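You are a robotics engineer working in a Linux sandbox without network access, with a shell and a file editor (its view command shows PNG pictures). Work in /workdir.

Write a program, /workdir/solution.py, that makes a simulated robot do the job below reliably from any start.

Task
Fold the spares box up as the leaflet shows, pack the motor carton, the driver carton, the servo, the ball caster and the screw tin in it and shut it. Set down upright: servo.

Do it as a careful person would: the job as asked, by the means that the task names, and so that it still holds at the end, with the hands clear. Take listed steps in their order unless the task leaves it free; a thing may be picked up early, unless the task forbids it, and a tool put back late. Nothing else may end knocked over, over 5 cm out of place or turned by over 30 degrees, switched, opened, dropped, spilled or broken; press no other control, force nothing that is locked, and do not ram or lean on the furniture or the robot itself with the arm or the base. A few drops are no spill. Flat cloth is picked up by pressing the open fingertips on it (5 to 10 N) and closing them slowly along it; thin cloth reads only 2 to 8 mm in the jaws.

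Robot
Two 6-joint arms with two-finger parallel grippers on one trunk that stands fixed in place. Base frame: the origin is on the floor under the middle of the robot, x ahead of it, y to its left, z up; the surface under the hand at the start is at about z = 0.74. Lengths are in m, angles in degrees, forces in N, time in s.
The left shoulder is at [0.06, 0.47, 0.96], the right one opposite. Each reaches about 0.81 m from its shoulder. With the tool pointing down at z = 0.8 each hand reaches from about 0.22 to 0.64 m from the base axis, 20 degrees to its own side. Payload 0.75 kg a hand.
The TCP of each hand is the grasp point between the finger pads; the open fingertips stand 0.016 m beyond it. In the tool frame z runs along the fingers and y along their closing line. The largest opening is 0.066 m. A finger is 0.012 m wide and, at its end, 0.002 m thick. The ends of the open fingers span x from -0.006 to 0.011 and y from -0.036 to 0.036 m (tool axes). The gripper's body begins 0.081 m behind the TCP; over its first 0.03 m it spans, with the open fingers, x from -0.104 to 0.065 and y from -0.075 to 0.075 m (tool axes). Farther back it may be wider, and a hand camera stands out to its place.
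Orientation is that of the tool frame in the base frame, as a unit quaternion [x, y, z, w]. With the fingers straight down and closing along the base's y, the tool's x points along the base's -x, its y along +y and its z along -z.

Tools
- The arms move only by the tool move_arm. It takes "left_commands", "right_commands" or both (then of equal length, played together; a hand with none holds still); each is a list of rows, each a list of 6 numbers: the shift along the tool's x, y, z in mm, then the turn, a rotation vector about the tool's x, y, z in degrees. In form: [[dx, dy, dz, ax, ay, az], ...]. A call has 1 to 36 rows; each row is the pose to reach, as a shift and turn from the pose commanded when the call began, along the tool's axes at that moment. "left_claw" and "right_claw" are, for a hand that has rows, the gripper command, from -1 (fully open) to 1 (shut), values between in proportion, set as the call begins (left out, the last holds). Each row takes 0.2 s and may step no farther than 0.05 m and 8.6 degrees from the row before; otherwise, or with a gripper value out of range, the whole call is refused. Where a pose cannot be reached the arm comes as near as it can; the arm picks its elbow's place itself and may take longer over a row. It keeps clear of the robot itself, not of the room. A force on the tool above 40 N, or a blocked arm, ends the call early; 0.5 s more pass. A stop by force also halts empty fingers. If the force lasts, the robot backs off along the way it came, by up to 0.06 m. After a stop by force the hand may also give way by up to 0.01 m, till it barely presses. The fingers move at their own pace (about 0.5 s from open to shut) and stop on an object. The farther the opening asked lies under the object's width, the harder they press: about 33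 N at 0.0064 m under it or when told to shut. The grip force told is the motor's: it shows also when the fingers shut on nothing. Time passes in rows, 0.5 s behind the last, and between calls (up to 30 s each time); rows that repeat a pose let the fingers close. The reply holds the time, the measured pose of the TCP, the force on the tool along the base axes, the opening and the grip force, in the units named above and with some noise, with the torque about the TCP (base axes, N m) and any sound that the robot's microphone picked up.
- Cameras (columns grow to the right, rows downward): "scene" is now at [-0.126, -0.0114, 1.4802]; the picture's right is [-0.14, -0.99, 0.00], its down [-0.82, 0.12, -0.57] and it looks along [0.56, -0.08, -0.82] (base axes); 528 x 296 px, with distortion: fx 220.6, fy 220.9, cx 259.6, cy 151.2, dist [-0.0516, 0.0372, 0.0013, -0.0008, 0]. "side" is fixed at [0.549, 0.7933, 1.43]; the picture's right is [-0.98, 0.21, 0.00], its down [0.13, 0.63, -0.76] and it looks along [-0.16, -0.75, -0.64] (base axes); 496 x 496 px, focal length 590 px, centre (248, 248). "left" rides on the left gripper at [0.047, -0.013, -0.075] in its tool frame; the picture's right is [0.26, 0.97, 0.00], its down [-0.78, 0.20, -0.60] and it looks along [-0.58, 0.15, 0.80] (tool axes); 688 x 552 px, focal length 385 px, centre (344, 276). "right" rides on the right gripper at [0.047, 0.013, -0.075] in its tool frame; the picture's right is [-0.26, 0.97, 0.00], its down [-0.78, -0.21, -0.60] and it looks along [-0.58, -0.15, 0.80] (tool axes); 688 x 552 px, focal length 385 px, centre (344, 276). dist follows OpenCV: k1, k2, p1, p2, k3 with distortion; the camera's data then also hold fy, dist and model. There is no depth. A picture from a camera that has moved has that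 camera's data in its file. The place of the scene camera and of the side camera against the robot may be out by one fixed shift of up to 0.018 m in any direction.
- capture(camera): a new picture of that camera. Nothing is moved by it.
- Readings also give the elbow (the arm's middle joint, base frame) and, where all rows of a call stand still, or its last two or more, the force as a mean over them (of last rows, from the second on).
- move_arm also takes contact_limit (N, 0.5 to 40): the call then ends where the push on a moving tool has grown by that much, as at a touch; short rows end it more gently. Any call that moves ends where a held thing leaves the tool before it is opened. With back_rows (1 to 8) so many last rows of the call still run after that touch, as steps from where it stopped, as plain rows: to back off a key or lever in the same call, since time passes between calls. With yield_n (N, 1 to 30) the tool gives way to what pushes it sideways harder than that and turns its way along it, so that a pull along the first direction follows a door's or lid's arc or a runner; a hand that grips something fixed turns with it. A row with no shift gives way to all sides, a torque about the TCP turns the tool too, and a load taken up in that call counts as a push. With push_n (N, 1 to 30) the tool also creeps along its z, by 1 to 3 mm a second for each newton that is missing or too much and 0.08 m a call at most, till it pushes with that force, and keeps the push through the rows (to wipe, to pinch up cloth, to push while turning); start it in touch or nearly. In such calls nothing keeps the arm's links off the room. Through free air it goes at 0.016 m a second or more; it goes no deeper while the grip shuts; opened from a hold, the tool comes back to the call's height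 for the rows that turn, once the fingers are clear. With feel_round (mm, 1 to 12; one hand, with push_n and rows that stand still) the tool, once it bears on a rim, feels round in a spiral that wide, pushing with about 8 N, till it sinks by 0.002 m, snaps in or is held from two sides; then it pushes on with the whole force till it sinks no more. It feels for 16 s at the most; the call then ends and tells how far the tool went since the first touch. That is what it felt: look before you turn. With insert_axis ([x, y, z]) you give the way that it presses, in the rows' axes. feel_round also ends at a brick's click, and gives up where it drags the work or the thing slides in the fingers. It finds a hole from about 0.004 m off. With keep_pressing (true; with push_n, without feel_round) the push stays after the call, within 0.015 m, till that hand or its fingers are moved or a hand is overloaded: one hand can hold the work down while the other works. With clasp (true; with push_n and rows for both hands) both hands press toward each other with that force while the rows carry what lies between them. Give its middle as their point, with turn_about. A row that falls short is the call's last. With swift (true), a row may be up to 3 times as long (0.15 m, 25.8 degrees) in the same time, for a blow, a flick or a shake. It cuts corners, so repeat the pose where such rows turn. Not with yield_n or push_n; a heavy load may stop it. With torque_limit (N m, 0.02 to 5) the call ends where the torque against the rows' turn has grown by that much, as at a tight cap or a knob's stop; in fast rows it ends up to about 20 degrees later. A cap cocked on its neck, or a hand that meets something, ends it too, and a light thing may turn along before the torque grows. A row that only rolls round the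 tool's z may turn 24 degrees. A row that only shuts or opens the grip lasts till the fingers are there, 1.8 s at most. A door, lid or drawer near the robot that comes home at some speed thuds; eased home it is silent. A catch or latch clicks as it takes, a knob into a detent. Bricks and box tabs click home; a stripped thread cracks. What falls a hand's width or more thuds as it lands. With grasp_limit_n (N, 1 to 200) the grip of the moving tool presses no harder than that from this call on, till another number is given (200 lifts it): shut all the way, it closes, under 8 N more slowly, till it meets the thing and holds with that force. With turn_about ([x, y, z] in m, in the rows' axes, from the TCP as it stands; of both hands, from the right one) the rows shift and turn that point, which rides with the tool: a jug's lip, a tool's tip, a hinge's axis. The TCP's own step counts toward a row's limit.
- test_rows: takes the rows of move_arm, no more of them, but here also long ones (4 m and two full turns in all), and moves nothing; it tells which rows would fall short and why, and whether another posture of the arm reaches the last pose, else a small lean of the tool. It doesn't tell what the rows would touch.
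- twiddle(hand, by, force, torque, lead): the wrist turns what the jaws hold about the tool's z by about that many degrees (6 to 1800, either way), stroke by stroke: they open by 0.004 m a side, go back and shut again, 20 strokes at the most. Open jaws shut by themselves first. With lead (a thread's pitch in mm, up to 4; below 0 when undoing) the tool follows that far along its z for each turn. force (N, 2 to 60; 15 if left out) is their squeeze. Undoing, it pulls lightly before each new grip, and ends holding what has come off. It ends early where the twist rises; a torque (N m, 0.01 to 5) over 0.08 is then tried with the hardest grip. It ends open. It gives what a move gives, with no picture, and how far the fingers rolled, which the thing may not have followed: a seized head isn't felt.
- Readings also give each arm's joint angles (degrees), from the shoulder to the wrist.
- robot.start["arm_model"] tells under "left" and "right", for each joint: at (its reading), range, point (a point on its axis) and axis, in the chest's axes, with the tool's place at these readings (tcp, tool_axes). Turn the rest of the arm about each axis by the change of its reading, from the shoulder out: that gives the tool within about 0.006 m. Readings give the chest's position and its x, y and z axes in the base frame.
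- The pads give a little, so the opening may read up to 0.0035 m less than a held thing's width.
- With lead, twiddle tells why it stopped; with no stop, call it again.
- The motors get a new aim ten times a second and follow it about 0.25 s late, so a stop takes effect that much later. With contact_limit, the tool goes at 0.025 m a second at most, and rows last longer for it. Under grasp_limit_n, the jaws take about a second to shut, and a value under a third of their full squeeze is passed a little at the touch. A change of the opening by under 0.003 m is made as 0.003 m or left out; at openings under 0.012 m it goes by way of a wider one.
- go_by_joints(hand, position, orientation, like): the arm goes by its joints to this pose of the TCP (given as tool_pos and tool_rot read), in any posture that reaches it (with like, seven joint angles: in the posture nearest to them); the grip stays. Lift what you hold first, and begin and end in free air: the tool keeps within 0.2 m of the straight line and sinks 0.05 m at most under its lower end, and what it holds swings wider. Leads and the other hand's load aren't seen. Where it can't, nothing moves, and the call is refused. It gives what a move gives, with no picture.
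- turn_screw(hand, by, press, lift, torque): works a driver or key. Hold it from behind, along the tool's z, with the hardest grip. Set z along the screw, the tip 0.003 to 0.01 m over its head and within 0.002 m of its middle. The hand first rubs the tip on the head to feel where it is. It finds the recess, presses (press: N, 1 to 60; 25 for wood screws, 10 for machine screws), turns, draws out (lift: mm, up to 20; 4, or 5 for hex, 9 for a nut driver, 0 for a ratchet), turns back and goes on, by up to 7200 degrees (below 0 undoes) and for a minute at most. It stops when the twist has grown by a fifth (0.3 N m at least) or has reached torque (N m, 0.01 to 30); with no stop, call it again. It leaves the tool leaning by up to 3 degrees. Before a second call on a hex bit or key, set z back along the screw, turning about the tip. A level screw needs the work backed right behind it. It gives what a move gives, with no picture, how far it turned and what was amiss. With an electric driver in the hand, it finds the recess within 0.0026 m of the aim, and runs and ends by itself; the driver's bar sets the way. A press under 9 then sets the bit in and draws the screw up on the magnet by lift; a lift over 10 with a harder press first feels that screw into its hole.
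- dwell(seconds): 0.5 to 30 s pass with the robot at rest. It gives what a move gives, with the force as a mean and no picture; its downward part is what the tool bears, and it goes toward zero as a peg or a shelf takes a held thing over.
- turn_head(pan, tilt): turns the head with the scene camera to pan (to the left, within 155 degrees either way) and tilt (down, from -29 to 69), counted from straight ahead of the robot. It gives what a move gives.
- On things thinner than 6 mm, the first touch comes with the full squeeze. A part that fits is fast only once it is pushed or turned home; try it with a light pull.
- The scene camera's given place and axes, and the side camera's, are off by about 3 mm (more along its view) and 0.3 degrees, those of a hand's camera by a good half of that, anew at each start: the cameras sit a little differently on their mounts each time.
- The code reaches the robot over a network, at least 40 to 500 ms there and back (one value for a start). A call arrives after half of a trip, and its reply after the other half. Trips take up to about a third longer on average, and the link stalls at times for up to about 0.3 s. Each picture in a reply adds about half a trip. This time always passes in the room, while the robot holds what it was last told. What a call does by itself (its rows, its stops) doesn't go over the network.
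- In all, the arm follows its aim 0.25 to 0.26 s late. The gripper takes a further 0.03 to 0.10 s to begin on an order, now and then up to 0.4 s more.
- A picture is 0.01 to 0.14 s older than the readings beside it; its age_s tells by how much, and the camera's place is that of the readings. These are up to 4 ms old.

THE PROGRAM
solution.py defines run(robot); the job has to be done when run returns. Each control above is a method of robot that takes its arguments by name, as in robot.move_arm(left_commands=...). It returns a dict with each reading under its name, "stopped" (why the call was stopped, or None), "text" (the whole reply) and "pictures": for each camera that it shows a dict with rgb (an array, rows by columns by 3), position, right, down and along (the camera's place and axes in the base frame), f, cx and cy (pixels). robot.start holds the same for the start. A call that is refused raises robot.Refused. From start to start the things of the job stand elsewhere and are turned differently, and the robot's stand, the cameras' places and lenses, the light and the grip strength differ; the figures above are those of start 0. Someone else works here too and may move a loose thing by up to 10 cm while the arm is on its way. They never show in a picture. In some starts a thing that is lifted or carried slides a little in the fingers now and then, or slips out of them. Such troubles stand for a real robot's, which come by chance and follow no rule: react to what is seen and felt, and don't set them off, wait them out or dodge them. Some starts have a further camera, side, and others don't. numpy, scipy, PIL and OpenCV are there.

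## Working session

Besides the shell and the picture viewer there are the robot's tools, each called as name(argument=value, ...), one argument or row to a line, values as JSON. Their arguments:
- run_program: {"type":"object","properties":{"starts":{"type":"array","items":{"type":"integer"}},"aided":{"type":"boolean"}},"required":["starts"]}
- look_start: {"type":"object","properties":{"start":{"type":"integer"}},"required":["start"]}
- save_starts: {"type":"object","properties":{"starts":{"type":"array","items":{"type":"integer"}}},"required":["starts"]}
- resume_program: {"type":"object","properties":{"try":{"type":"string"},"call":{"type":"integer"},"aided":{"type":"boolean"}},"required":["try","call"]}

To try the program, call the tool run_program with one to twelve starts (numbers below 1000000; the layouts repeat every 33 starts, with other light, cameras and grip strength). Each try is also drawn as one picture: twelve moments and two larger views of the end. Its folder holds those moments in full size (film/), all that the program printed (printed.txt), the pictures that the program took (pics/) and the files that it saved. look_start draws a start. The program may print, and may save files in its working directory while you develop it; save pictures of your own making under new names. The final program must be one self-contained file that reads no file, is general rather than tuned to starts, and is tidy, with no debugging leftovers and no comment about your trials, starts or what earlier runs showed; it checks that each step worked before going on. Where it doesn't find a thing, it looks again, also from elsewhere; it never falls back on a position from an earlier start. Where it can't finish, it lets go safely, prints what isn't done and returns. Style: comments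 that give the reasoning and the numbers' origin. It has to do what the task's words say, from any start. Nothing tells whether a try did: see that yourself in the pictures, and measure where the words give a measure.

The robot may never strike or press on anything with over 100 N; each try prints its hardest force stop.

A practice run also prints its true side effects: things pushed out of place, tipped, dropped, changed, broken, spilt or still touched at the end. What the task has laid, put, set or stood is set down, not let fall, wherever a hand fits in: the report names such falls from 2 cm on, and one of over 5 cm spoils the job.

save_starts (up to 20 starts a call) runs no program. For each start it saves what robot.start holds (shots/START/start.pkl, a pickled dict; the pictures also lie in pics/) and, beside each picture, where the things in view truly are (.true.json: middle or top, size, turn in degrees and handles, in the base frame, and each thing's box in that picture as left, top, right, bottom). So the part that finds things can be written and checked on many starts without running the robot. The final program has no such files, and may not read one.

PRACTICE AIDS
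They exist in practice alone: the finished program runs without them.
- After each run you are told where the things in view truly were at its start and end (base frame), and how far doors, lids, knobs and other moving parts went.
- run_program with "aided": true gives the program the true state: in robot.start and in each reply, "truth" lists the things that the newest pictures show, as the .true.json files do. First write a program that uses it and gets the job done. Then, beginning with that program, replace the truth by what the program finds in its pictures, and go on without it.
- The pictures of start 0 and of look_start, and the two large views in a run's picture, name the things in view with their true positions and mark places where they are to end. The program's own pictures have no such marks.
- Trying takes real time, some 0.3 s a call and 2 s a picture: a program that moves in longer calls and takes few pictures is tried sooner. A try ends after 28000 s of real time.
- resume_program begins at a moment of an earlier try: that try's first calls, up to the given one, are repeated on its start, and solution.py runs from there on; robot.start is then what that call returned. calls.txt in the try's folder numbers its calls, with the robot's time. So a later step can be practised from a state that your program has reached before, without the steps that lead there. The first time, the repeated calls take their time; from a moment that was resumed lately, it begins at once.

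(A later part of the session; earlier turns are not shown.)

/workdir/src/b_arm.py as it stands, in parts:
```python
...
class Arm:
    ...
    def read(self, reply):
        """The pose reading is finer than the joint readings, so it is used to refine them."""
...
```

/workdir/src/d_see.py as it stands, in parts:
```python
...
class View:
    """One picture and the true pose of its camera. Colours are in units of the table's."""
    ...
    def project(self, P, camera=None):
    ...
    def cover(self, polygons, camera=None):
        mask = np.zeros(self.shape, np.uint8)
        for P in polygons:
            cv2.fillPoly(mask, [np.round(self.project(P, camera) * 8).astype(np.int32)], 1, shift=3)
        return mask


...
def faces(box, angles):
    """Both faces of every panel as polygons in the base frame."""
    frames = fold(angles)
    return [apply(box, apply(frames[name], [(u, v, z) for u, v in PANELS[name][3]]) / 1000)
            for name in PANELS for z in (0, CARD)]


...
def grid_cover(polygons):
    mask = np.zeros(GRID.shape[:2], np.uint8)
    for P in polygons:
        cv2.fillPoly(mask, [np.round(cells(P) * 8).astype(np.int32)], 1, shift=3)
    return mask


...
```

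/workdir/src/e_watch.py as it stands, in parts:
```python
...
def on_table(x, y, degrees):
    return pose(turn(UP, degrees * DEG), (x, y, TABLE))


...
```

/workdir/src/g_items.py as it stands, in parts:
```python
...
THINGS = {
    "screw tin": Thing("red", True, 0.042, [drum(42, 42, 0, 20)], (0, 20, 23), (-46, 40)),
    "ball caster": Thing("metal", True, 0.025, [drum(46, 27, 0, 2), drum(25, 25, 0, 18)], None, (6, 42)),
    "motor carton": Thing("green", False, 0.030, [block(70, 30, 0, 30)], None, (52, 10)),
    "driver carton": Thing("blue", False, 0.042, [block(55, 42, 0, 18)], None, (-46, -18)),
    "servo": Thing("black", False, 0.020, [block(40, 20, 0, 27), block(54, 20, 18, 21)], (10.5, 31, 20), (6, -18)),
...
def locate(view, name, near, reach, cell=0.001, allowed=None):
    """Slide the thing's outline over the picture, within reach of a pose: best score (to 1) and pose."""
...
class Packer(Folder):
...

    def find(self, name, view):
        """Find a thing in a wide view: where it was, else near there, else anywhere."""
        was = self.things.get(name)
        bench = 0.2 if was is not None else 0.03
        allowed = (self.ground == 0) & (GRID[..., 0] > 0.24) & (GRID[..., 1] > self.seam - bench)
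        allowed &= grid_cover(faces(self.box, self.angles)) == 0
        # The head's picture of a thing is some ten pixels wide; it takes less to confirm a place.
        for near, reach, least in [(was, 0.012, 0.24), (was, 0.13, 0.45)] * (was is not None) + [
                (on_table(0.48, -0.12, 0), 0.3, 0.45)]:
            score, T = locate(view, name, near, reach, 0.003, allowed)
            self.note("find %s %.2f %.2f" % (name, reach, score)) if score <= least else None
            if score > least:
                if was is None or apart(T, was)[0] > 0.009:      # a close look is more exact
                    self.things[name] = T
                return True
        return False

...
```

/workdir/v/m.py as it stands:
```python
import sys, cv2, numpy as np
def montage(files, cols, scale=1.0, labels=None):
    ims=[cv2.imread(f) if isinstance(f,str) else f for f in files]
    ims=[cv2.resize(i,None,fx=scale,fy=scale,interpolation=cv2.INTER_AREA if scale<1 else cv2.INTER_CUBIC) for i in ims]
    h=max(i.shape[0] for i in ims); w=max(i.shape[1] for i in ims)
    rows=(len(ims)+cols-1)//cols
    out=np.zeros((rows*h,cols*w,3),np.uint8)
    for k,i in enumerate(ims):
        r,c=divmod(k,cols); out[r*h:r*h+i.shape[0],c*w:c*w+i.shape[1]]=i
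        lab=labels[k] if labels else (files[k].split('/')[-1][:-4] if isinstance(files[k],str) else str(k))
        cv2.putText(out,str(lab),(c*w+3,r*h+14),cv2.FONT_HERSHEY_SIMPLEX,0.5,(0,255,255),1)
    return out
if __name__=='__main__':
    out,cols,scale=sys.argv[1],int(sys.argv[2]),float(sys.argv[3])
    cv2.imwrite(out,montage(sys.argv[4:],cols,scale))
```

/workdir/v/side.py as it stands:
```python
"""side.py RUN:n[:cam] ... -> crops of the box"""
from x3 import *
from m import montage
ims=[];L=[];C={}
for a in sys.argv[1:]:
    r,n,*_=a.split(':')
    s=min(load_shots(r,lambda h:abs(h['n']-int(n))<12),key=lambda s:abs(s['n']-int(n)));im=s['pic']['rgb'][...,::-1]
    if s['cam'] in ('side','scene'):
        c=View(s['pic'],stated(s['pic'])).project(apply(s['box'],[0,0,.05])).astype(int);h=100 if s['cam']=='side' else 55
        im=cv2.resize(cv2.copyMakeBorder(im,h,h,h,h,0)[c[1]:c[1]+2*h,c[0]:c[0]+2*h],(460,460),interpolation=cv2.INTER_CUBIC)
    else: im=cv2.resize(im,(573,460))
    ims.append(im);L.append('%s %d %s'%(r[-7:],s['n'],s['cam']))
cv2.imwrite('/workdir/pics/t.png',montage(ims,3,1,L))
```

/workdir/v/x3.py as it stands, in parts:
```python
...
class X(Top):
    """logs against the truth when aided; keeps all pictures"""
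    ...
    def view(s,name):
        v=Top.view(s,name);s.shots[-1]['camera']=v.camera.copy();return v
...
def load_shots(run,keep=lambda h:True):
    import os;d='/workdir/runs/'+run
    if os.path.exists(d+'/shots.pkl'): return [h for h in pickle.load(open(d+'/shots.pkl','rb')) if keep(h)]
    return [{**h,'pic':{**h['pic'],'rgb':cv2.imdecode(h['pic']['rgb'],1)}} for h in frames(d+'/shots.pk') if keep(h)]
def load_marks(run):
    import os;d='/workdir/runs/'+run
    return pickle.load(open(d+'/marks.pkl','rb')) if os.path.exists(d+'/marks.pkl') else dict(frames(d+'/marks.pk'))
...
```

```bash
cd /workdir; for s in 99 100 101 103 104 106 107 108 109; do echo "== $s"; grep -B2 -A3 "UPSET \(the box has\|the motor\|the flap\|the servo\|the fingers\|the driver\)" runs/058_start$s/log.txt | grep -v "in box\|things" | cut -c1-118; done; grep -h "bare" runs/058*/log.txt | cut -d' ' -f3 | tr '\n' ' '
```

```text
== 99
579 MARK 7 crease the lid's far wing t1006
590 bare 45 (0.382 0.057 -6) back=32 flap=-5 lid=3 fW=86
590 UPSET the box has been moved (0.382 0.057 -6) 
596 look err(-1.3 -1.5 -1.1) rim=90/81 inner=90/98 back=32/32 lid=3/3 flap=0/-5 (0.381 0.058 -6)
600 look err(-1.1 -1.5 -0.8) rim=90/81 inner=90/98 back=31/33 lid=5/3 flap=0/-5 (0.381 0.058 -6)
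== 100
632 inspect motor carton 0.86 (0.360 0.002 0) 
635 before motor carton 0.26 3.6 (0.360 0.002 0) 
635 UPSET the motor carton has been moved (0.360 0.002 0) 
639 look err(-0.8 -4.0 -0.0) rim=90/80 inner=90/99 back=32/36 lid=6/1 (0.359 -0.005 -0)
643 look err(0.0 -3.3 0.2) rim=90/80 inner=90/99 back=32/36 lid=6/1 (0.360 -0.004 -0)
--
653 inspect motor carton 0.87 (0.360 0.002 0) 
656 before motor carton 0.27 3.2 (0.360 0.002 0) 
656 UPSET the motor carton has been moved (0.360 0.002 0) 
660 look err(-0.5 -4.0 0.0) rim=90/80 inner=90/99 back=32/36 lid=6/1 (0.359 -0.005 -0)
664 look err(0.1 -3.2 0.2) rim=90/80 inner=90/99 back=32/36 lid=6/1 (0.360 -0.004 -0)
== 101
527 MARK 7 crease the lid's far wing t1000
540 bare 82 (0.383 0.062 -6) flap=-4 back=35 fW=87
540 UPSET the box has been moved (0.383 0.062 -6) 
546 look err(1.6 -2.6 0.3) rim=90/80 inner=90/98 back=30/35 lid=3/-2 flap=0/-4 (0.381 0.056 -6)
550 look err(1.9 -2.3 0.4) rim=90/80 inner=90/98 back=31/35 lid=2/-2 flap=0/-4 (0.381 0.057 -6)
--
675 before driver carton 0.38 1.0 (0.363 0.004 1) 
678 got (0.363 0.004 1) tip[334, -170, 5] F[-1, 0, -1] w0.0 
678 UPSET the driver carton is not between the fingers (0.363 0.004 1) 
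683 look err(1.3 -4.4 -0.6) rim=90/80 inner=90/99 back=32/34 (0.361 -0.003 0)
687 look err(1.2 -3.9 -0.5) rim=90/80 inner=90/99 back=32/34 lid=2/-1 (0.361 -0.002 0)
== 103
632 inspect motor carton 0.81 (0.360 0.002 1) 
635 before motor carton 0.59 17.0 (0.360 0.002 1) 
635 UPSET the motor carton has been moved (0.360 0.002 1) 
640 look err(2.2 -4.1 -0.4) rim=90/81 inner=90/98 back=26/30 lid=7/4 (0.360 -0.003 -0)
644 look err(2.4 -3.9 -0.0) rim=90/81 inner=90/98 back=26/30 lid=7/4 (0.361 -0.003 0)
--
654 inspect motor carton 0.81 (0.360 0.002 1) 
657 before motor carton 0.59 16.0 (0.360 0.002 1) 
657 UPSET the motor carton has been moved (0.360 0.002 1) 
662 look err(2.8 -4.1 -0.3) rim=90/81 inner=90/98 back=26/30 lid=7/4 (0.361 -0.003 -0)
666 look err(2.3 -3.6 -0.1) rim=90/81 inner=90/98 back=26/30 lid=7/4 (0.360 -0.003 0)
== 104
116 inspect motor carton 0.83 (0.438 0.201 -5) 
119 before motor carton 0.48 2.2 (0.438 0.201 -5) 
123 UPSET the fingers do not get down beside the motor carton (0.438 0.201 -5) 
128 look err(-0.1 -0.1 -0.0)  (0.439 0.202 -5)
132 look err(0.6 -0.2 -0.1)  (0.439 0.202 -5)
== 106
559 bare 33 (0.380 0.057 -6) back=34 flap=-1 lid=-1 fW=87
560 flap clamp (0.382 0.054 -5) tip[3, 251, 136] F[1, 12, 5] w0.0 
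560 UPSET the flap is not between the fingers (0.382 0.054 -5) 
567 look err(-0.5 -1.2 -0.4) rim=90/80 inner=90/99 back=35/34 lid=6/1 (0.381 0.058 -6)
571 look err(0.0 -1.3 -0.0) rim=90/80 inner=90/99 back=37/40 lid=4/1 (0.381 0.058 -6)
== 107
577 MARK 4 roll the front wall over and lock it t929
583 inspect servo 0.37 (0.392 0.086 1) nFE=90 nW=1
583 UPSET the servo is not where it was (0.392 0.086 1) 
587 look err(0.4 -4.1 0.0) rim=90/82 inner=90/97 nBE=80/85 (0.396 0.078 1)
591 look err(1.3 -3.2 0.1) rim=90/82 inner=90/97 nBE=80/85 (0.397 0.078 1)
--
693 bare 33 (0.378 0.064 -6) back=32 lid=-0 fW=86
695 bare 79 (0.380 0.060 -6) lid=-3
695 UPSET the box has been moved (0.380 0.060 -6) 
702 look err(0.2 -2.9 0.0) rim=90/78 inner=90/100 back=31/32 lid=-1/-2 flap=0/-6 fW=100/86 (0.383 0.054 -6)
706 look err(1.3 -2.8 0.0) rim=90/78 inner=90/100 back=29/32 lid=1/-2 flap=0/-6 fW=100/86 (0.384 0.054 -6)
== 108
115 before driver carton 0.63 2.2 (0.405 0.204 -1) 
120 got (0.405 0.204 -1) tip[143, -238, 9] F[2, 2, -2] w0.0 
120 UPSET the driver carton is not between the fingers (0.405 0.204 -1) 
125 look err(-0.1 -0.1 0.1)  (0.408 0.199 -1)
129 look err(0.1 0.0 -0.0)  (0.408 0.200 -1)
== 109
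505 MARK 7 crease the lid's far wing t878
518 bare 44 (0.372 0.060 -6) back=34 flap=-5 fW=87
518 UPSET the box has been moved (0.372 0.060 -6) 
524 look err(0.1 -1.5 -1.0) rim=90/81 inner=90/98 back=31/34 lid=3/1 flap=0/-5 (0.380 0.058 -6)
528 look err(0.2 -1.5 -0.5) rim=90/81 inner=90/98 back=31/34 lid=5/1 flap=0/-5 (0.380 0.058 -6)
16 82 33 29 30 16 33 79 23 44 45 
```

```bash
cd /workdir; grep -h " before " runs/058*/log.txt | awk '{print $(NF>7?3:3),$0}' | sed -e 's/(.*//' | awk '{print substr($1,1,2) $(NF-1) "/" $NF}' | sort | tr '\n' ' '; echo;  sed -n '/^\(57[7-9]\|58[0-9]\|59[0-9]\|60[0-9]\|61[0-9]\) /p' runs/058_start107/log.txt | cut -c1-130; cd v; python side.py 058_start100:635 058_start103:635 058_start107:583 058_start101:675 058_start104:119 058_start108:115
```

```text
ba0.52/1.0 ba0.53/0.0 ba0.81/1.0 ba0.83/2.2 ba0.85/1.0 ba0.85/2.0 ba0.86/1.4 ba0.86/2.0 ba0.87/1.4 ba0.88/0.0 ba0.88/0.0 ba0.88/1.0 ba0.89/0.0 ba0.89/0.0 ba0.89/0.0 ba0.89/1.0 ba0.90/1.0 dr0.38/1.0 dr0.54/1.4 dr0.62/1.0 dr0.63/2.2 dr0.66/3.2 dr0.77/1.4 dr0.78/1.4 dr0.79/1.4 dr0.81/1.4 dr0.83/1.0 dr0.84/1.0 dr0.84/1.0 dr0.84/2.2 dr0.85/0.0 dr0.85/1.0 dr0.86/0.0 mo0.26/3.6 mo0.27/3.2 mo0.30/2.2 mo0.31/1.0 mo0.46/1.4 mo0.48/2.2 mo0.48/2.2 mo0.49/1.0 mo0.54/1.0 mo0.57/1.0 mo0.57/1.4 mo0.59/16.0 mo0.59/17.0 mo0.59/3.2 mo0.61/1.0 mo0.61/3.2 mo0.77/1.0 mo0.79/0.0 mo0.81/1.0 mo0.81/2.0 mo0.82/2.2 sc0.81/1.4 sc0.82/0.0 sc0.82/1.4 sc0.83/0.0 sc0.83/1.0 sc0.83/1.4 sc0.84/0.0 sc0.84/1.0 sc0.84/1.0 sc0.84/1.0 sc0.84/1.4 sc0.84/1.4 sc0.84/1.4 sc0.84/1.4 sc0.85/1.0 sc0.85/1.0 se0.47/0.0 se0.54/1.0 se0.65/3.2 se0.66/1.0 se0.73/1.0 se0.74/1.0 se0.76/2.2 se0.78/1.0 se0.80/1.0 se0.81/0.0 se0.81/1.0 se0.84/1.0 se0.84/1.0 se0.85/0.0 se0.85/2.2 se0.86/0.0 se0.86/1.0 se0.87/1.4 se0.88/1.0 
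577 look err(1.4 -3.2 0.1) rim=90/82 inner=90/97 nBE=80/85 (0.397 0.078 1)
577 MARK 4 roll the front wall over and lock it t929
583 inspect servo 0.37 (0.392 0.086 1) nFE=90 nW=1
583 UPSET the servo is not where it was (0.392 0.086 1) 
586 things screw[-39,-230,10] ball [38,-226,11] motor[225,-183,15] drive[192,-242,9] servo[-103,-174,15]
587 look err(0.4 -4.1 0.0) rim=90/82 inner=90/97 nBE=80/85 (0.396 0.078 1)
591 look err(1.3 -3.2 0.1) rim=90/82 inner=90/97 nBE=80/85 (0.397 0.078 1)
597 inspect servo 0.49 (0.392 0.086 1) 
599 find servo 0.01 -0.45 (0.392 0.086 1) 
603 inspect servo 0.76 (0.392 0.086 1) 
606 before servo 0.85 2.2 (0.392 0.086 1) 
609 got (0.392 0.086 1) tip[-106, -169, 7] F[-2, -4, 0] w19.2 
610 over (0.392 0.086 1) tip[-107, -234, 47] F[9, 12, -5] w19.2 
612 put (0.392 0.086 1) tip[-107, -234, 7] F[-3, -4, -1] w19.2 
```

View /workdir/pics/t.png

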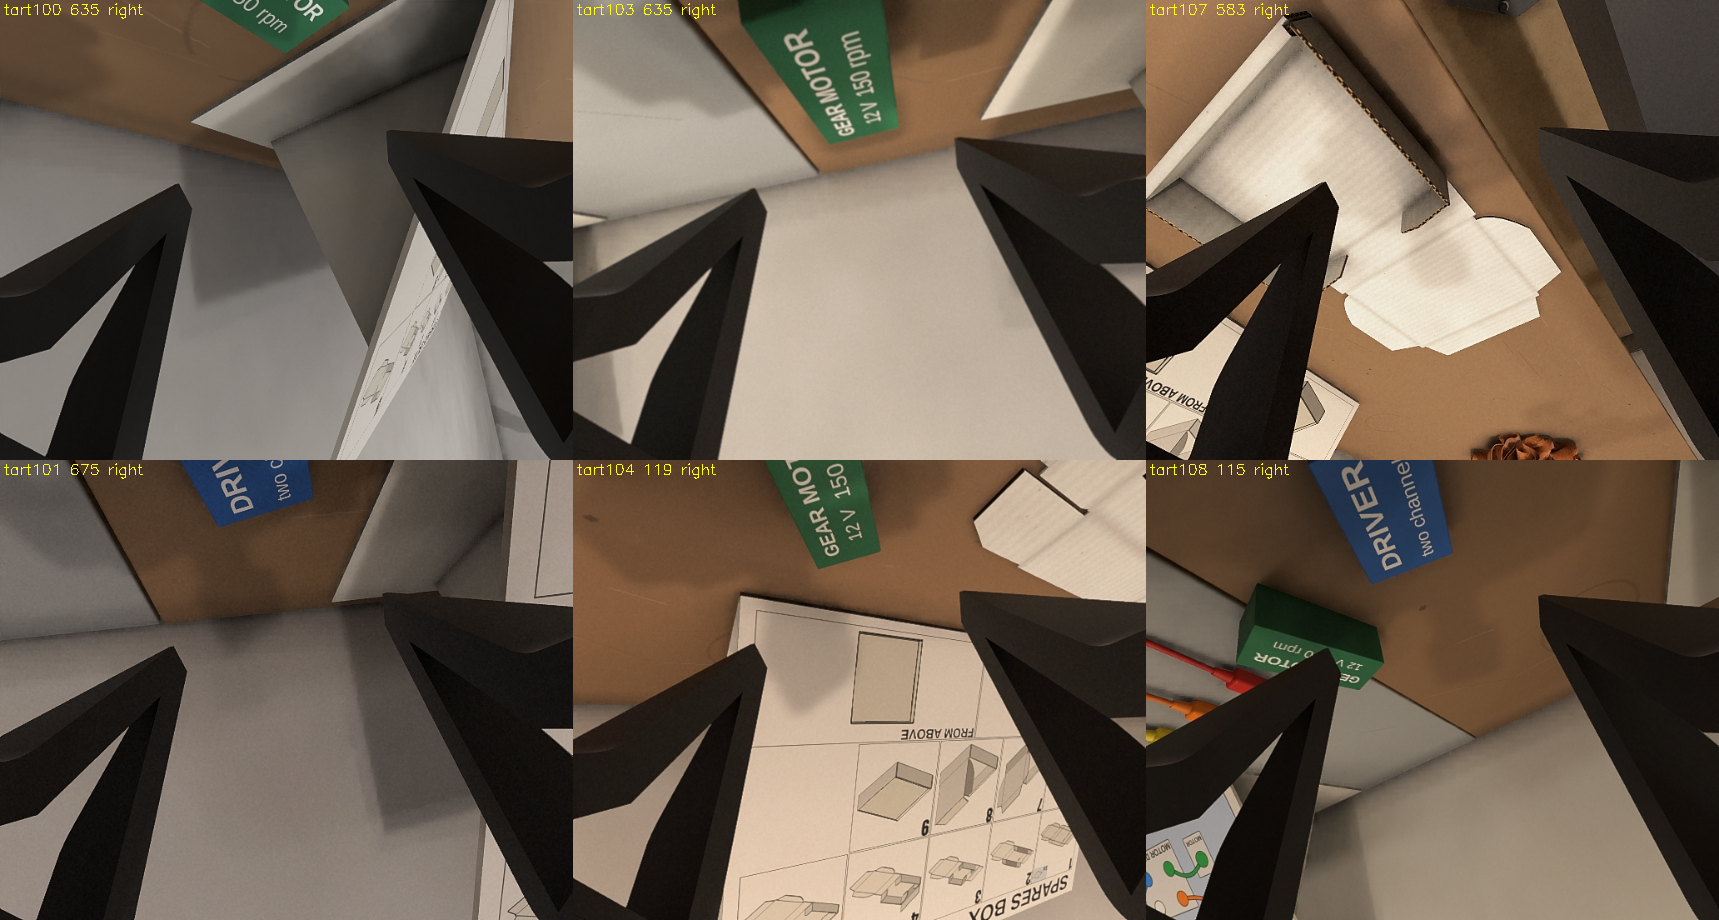

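```bash
cd /workdir; grep -h "find " runs/058*/log.txt | awk '{print $3,$(NF>9?5:4)}' | sort | uniq -c | sort -rn | head; grep "find\|inspect\|MARK" runs/058_start107/log.txt | cut -c1-70 | head -24; python - <<'E'
import sys; sys.path.insert(0,'v')
from x3 import *
M=load_marks('058_start107')
for n,m in M.items(): print(n,{k[:5]:v[:2,3].round(3).tolist() for k,v in m['things'].items() if k=='servo'},end=' ')
E
```

```text
     38 servo 0.30
      3 servo 0.01
      2 servo 0.40
      2 servo 0.13
      2 driver carton
      1 servo 0.38
      1 servo 0.37
79 MARK calibrated t126
80 find servo 0.30 0.39 (0.459 0.132 -3) 
83 find servo 0.30 0.22 (0.459 0.132 -3) 
86 find servo 0.30 0.25 (0.459 0.132 -3) 
89 find servo 0.30 0.23 (0.459 0.132 -3) 
92 find servo 0.30 0.14 (0.459 0.132 -3) 
97 inspect screw tin 0.84 (0.459 0.132 -3) 
111 find servo 0.30 0.39 (0.459 0.132 -3) 
114 find servo 0.30 0.22 (0.459 0.132 -3) 
117 find servo 0.30 0.25 (0.459 0.132 -3) 
120 find servo 0.30 0.21 (0.459 0.132 -3) 
123 find servo 0.30 0.21 (0.459 0.132 -3) 
128 inspect driver carton 0.89 (0.459 0.132 -3) 
143 find servo 0.30 0.38 (0.459 0.132 -3) 
146 find servo 0.30 0.24 (0.459 0.132 -3) 
149 find servo 0.30 0.26 (0.459 0.132 -3) 
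152 find servo 0.30 0.17 (0.459 0.132 -3) 
155 find servo 0.30 0.21 (0.459 0.132 -3) 
249 MARK 0 raise the near side wall t386
250 find servo 0.30 0.37 (0.387 0.162 0) nS=78 nBE=8
253 find servo 0.30 0.23 (0.387 0.162 0) 
256 find servo 0.30 0.27 (0.387 0.162 0) 
259 find servo 0.30 0.17 (0.387 0.162 0) 
262 find servo 0.30 0.21 (0.387 0.162 0) 
79 {} 249 {} 349 {} 406 {} 464 {} 577 {} 631 {'servo': [0.294, -0.158]} 655 {'servo': [0.294, -0.158]} 681 {'servo': [0.294, -0.158]} 733 {'servo': [0.294, -0.158]} 896 {'servo': [0.365, -0.022]} 948 {'servo': [0.365, -0.022]} 
```

```bash
cd /workdir; cat > /tmp/t.py <<'E'
import sys; sys.path.insert(0,'/workdir/v')
from x3 import *
from m import montage
S=load_shots('058_start107',lambda h:h['n'] in (80,83,86,89,92,597))
ims=[]
for s in S:
    v=View(s['pic'],s['camera']);c=v.project(np.array([.292,-.09,.755])).round().astype(int);im=s['pic']['rgb'][...,::-1].copy()
    if s['cam']=='scene': im=cv2.resize(im[c[1]-40:c[1]+40,c[0]-50:c[0]+50],(573,460),interpolation=cv2.INTER_NEAREST)
    else: cv2.circle(im,tuple(map(int,c)),45,(0,0,255),1);im=cv2.resize(im,(573,460))
    ims.append(im)
cv2.imwrite('/workdir/pics/t.png',montage(ims,3,1,[str(s['n']) for s in S]))
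E
python /tmp/t.py; cat v/t_find2.py
```

```text
from x3 import *
for d in sys.argv[1:]:
    M=pickle.load(open('runs/%s/marks.pkl'%d,'rb'));S=pickle.load(open('runs/%s/shots.pkl'%d,'rb'));n0=min(M)
    e=X.__new__(X);e.__dict__.update(M[n0]);e.things={}
    s=[s for s in S if s['cam']=='scene' and s['n']<=n0][-1];v=View(s['pic'],stated(s['pic'])@twist(e.head_error));e.survey(v,True)
    allowed=(e.ground==0)&(GRID[...,0]>0.24)&(GRID[...,1]>e.seam)&(grid_cover(faces(e.box,e.angles))==0)
    o=d
    for k in THINGS:
        t=e.tthings[k];T=e.gauge@on_table(*t['centre'][:2],t['yaw'])
        sc,F=locate(v,k,on_table(.48,-.12,0),0.3,0.003,allowed);sc2,F=locate(v,k,F,0.012,0.003,allowed)
        c=v.colours(v.project(T[:3,3]+np.array([[[0,0,.012]]])))[0,0]
        o+=' | %s %.2f %.2f d%.0f %s'%(k[:5],sc,sc2,apart(F,T)[0]*1000,c.round(2))
    print(o)
    o=''
    for s,k in zip([s for s in S if s['n']>n0 and s['cam']=='right'],('motor carton','driver carton','servo','ball caster','screw tin')):
        t=e.tthings[k];T=e.gauge@on_table(*t['centre'][:2],t['yaw']);sc,F=locate(View(s['pic'],s['camera']),k,shifted(T,[.01,-.01,0]),0.04)
        o+=' | %s %.2f d%.1f a%.0f'%(k[:5],sc,apart(F,T)[0]*1000,(rotvec(inv(T)@F)[2]/DEG+90)%180-90)
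    if o: print('   close',o)
```

View /workdir/pics/t.png

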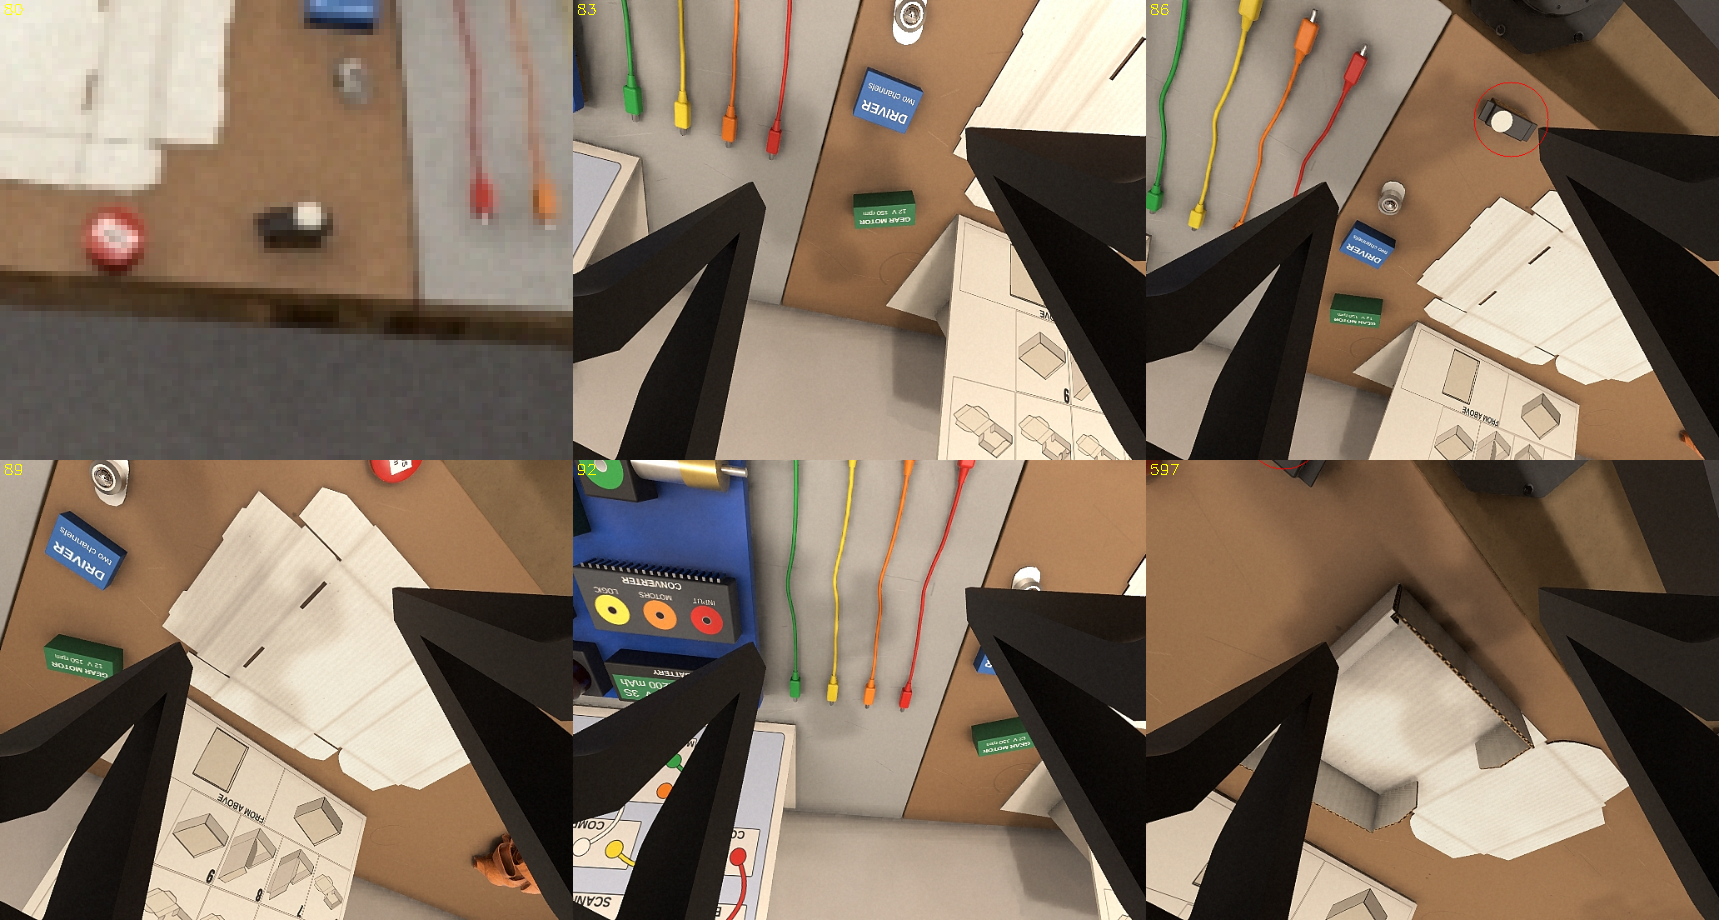

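```bash
cd /workdir; cat > v/t_find3.py <<'E'
"""true and best false score of each thing in the wide views of runs"""
from x3 import *
import collections
R=collections.defaultdict(list)
for run in sys.argv[2:]:
    M=load_marks(run);e=X.__new__(X);e.__dict__.update(M[min(M)]);ns=sorted(M)
    S=load_shots(run,lambda h:h['cam']=='scene' and h['n']-1 in (ns[0],)+tuple(ns[3:8:2]) or h['cam']=='right' and ns[0]<h['n']<ns[0]+16 and h['camera'][2,3]>1.0)
    for s in S:
        e.box,e.angles=s['box'],s['angles'];v=View(s['pic'],s['camera'])
        if hasattr(e,'without_box'): v=e.without_box(v)
        allowed=(e.ground==0)&(GRID[...,0]>0.24)&(GRID[...,1]>e.seam-0.2)&(grid_cover(faces(e.box,e.angles))==0)
        for k in THINGS:
            if k[:2] not in sys.argv[1] or k not in s['things']: continue
            t=s['things'][k];T=e.gauge@on_table(*t['centre'][:2],t['yaw']);px=v.project(T[:3,3]+UP*.01)
            ok=np.all((px>12)&(px<np.array(v.shape[::-1])-12))
            a=locate(v,k,T,0.012,0.003)[0] if ok else np.nan
            b,F=locate(v,k,on_table(.48,-.12,0),0.3,0.003,allowed&(np.linalg.norm(GRID-T[:3,3],axis=2)>0.035))
            R[k,s['cam']].append((a,b,run[-3:],s['n'],F[:2,3].round(2).tolist()))
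for k,r in R.items():
    a=np.array([x[:2] for x in r]);print(k,len(r),'true',np.nanpercentile(a[:,0],[0,10,50]).round(2),'false',np.percentile(a[:,1],[50,90,100]).round(2),'low',[x[2:4] for x in sorted(r,key=lambda x:x[0] if x[0]==x[0] else 9)[:2]],'high',[x[2:] for x in sorted(r,key=lambda x:-x[1])[:2]])
E
python - <<'E'
def sub(f,a,b):
    s=open(f).read();assert s.count(a)==1,(f,a,s.count(a));open(f,'w').write(s.replace(a,b))
G='/workdir/src/g_items.py'
sub(G,'''    def find(self, name, view):''','''    def without_box(self, view):
        """Black the box out: its shaded walls and bright floor would pass for servo or caster."""
        view.rgb[cv2.dilate(view.cover(faces(self.box, self.angles)), np.ones((3, 3))) > 0] = 0.01
        return view

    def find(self, name, view):''')
E
cd v; time python t_find3.py scbamodrse $(cd ../runs; ls -d 058*)
```

```text
('screw tin', 'scene') 44 true [0.57 0.62 0.71] false [0.21 0.22 0.22] low [('110', 537), ('110', 396)] high [('109', 438, [0.36, -0.29]), ('109', 480, [0.36, -0.29])]
('ball caster', 'scene') 44 true [0.36 0.4  0.83] false [0.63 0.74 0.77] low [('108', 469), ('108', 514)] high [('100', 439, [0.76, -0.35]), ('100', 78, [0.76, -0.35])]
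('motor carton', 'scene') 44 true [0.61 0.63 0.68] false [0.33 0.38 0.46] low [('107', 656), ('107', 578)] high [('103', 80, [0.72, -0.19]), ('103', 333, [0.72, -0.19])]
('driver carton', 'scene') 44 true [0.72 0.74 0.77] false [0.34 0.37 0.39] low [('100', 482), ('100', 439)] high [('100', 306, [0.7, -0.23]), ('100', 482, [0.7, -0.23])]
('servo', 'scene') 44 true [0.24 0.28 0.5 ] false [0.36 0.38 0.39] low [('101', 462), ('101', 505)] high [('108', 469, [0.69, -0.25]), ('110', 537, [0.69, -0.15])]
('screw tin', 'right') 9 true [-0.4 -0.4 -0.4] false [0.22 0.28 0.3 ] low [('107', 86), ('100', 81)] high [('107', 92, [0.58, -0.22]), ('107', 86, [0.34, -0.22])]
('ball caster', 'right') 9 true [0.49 0.53 0.62] false [0.64 0.67 0.67] low [('107', 92), ('107', 89)] high [('110', 73, [0.62, -0.32]), ('107', 86, [0.4, -0.31])]
('motor carton', 'right') 9 true [0.41 0.58 0.77] false [0.36 0.39 0.45] low [('100', 81), ('106', 85)] high [('103', 83, [0.72, -0.2]), ('107', 86, [0.65, -0.11])]
('driver carton', 'right') 9 true [0.15 0.61 0.81] false [0.33 0.36 0.36] low [('107', 92), ('106', 85)] high [('101', 81, [0.73, -0.17]), ('107', 92, [0.64, -0.09])]
('servo', 'right') 9 true [0.42 0.51 0.67] false [0.48 0.56 0.57] low [('106', 85), ('107', 86)] high [('106', 85, [0.67, -0.24]), ('107', 83, [0.67, -0.24])]
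real	0m18.998s
user	0m17.992s
sys	0m0.400s
```

```bash
cd /workdir; ls; wc -l src/*.py v/x3.py
```

```text
pics
runs
shots
solution.py
src
start0
v
    86 src/a_head.py
   305 src/b_arm.py
    55 src/c_box.py
   201 src/d_see.py
   324 src/e_watch.py
   411 src/f_fold.py
   327 src/g_items.py
   247 src/h_job.py
   104 v/x3.py
  2060 total
```

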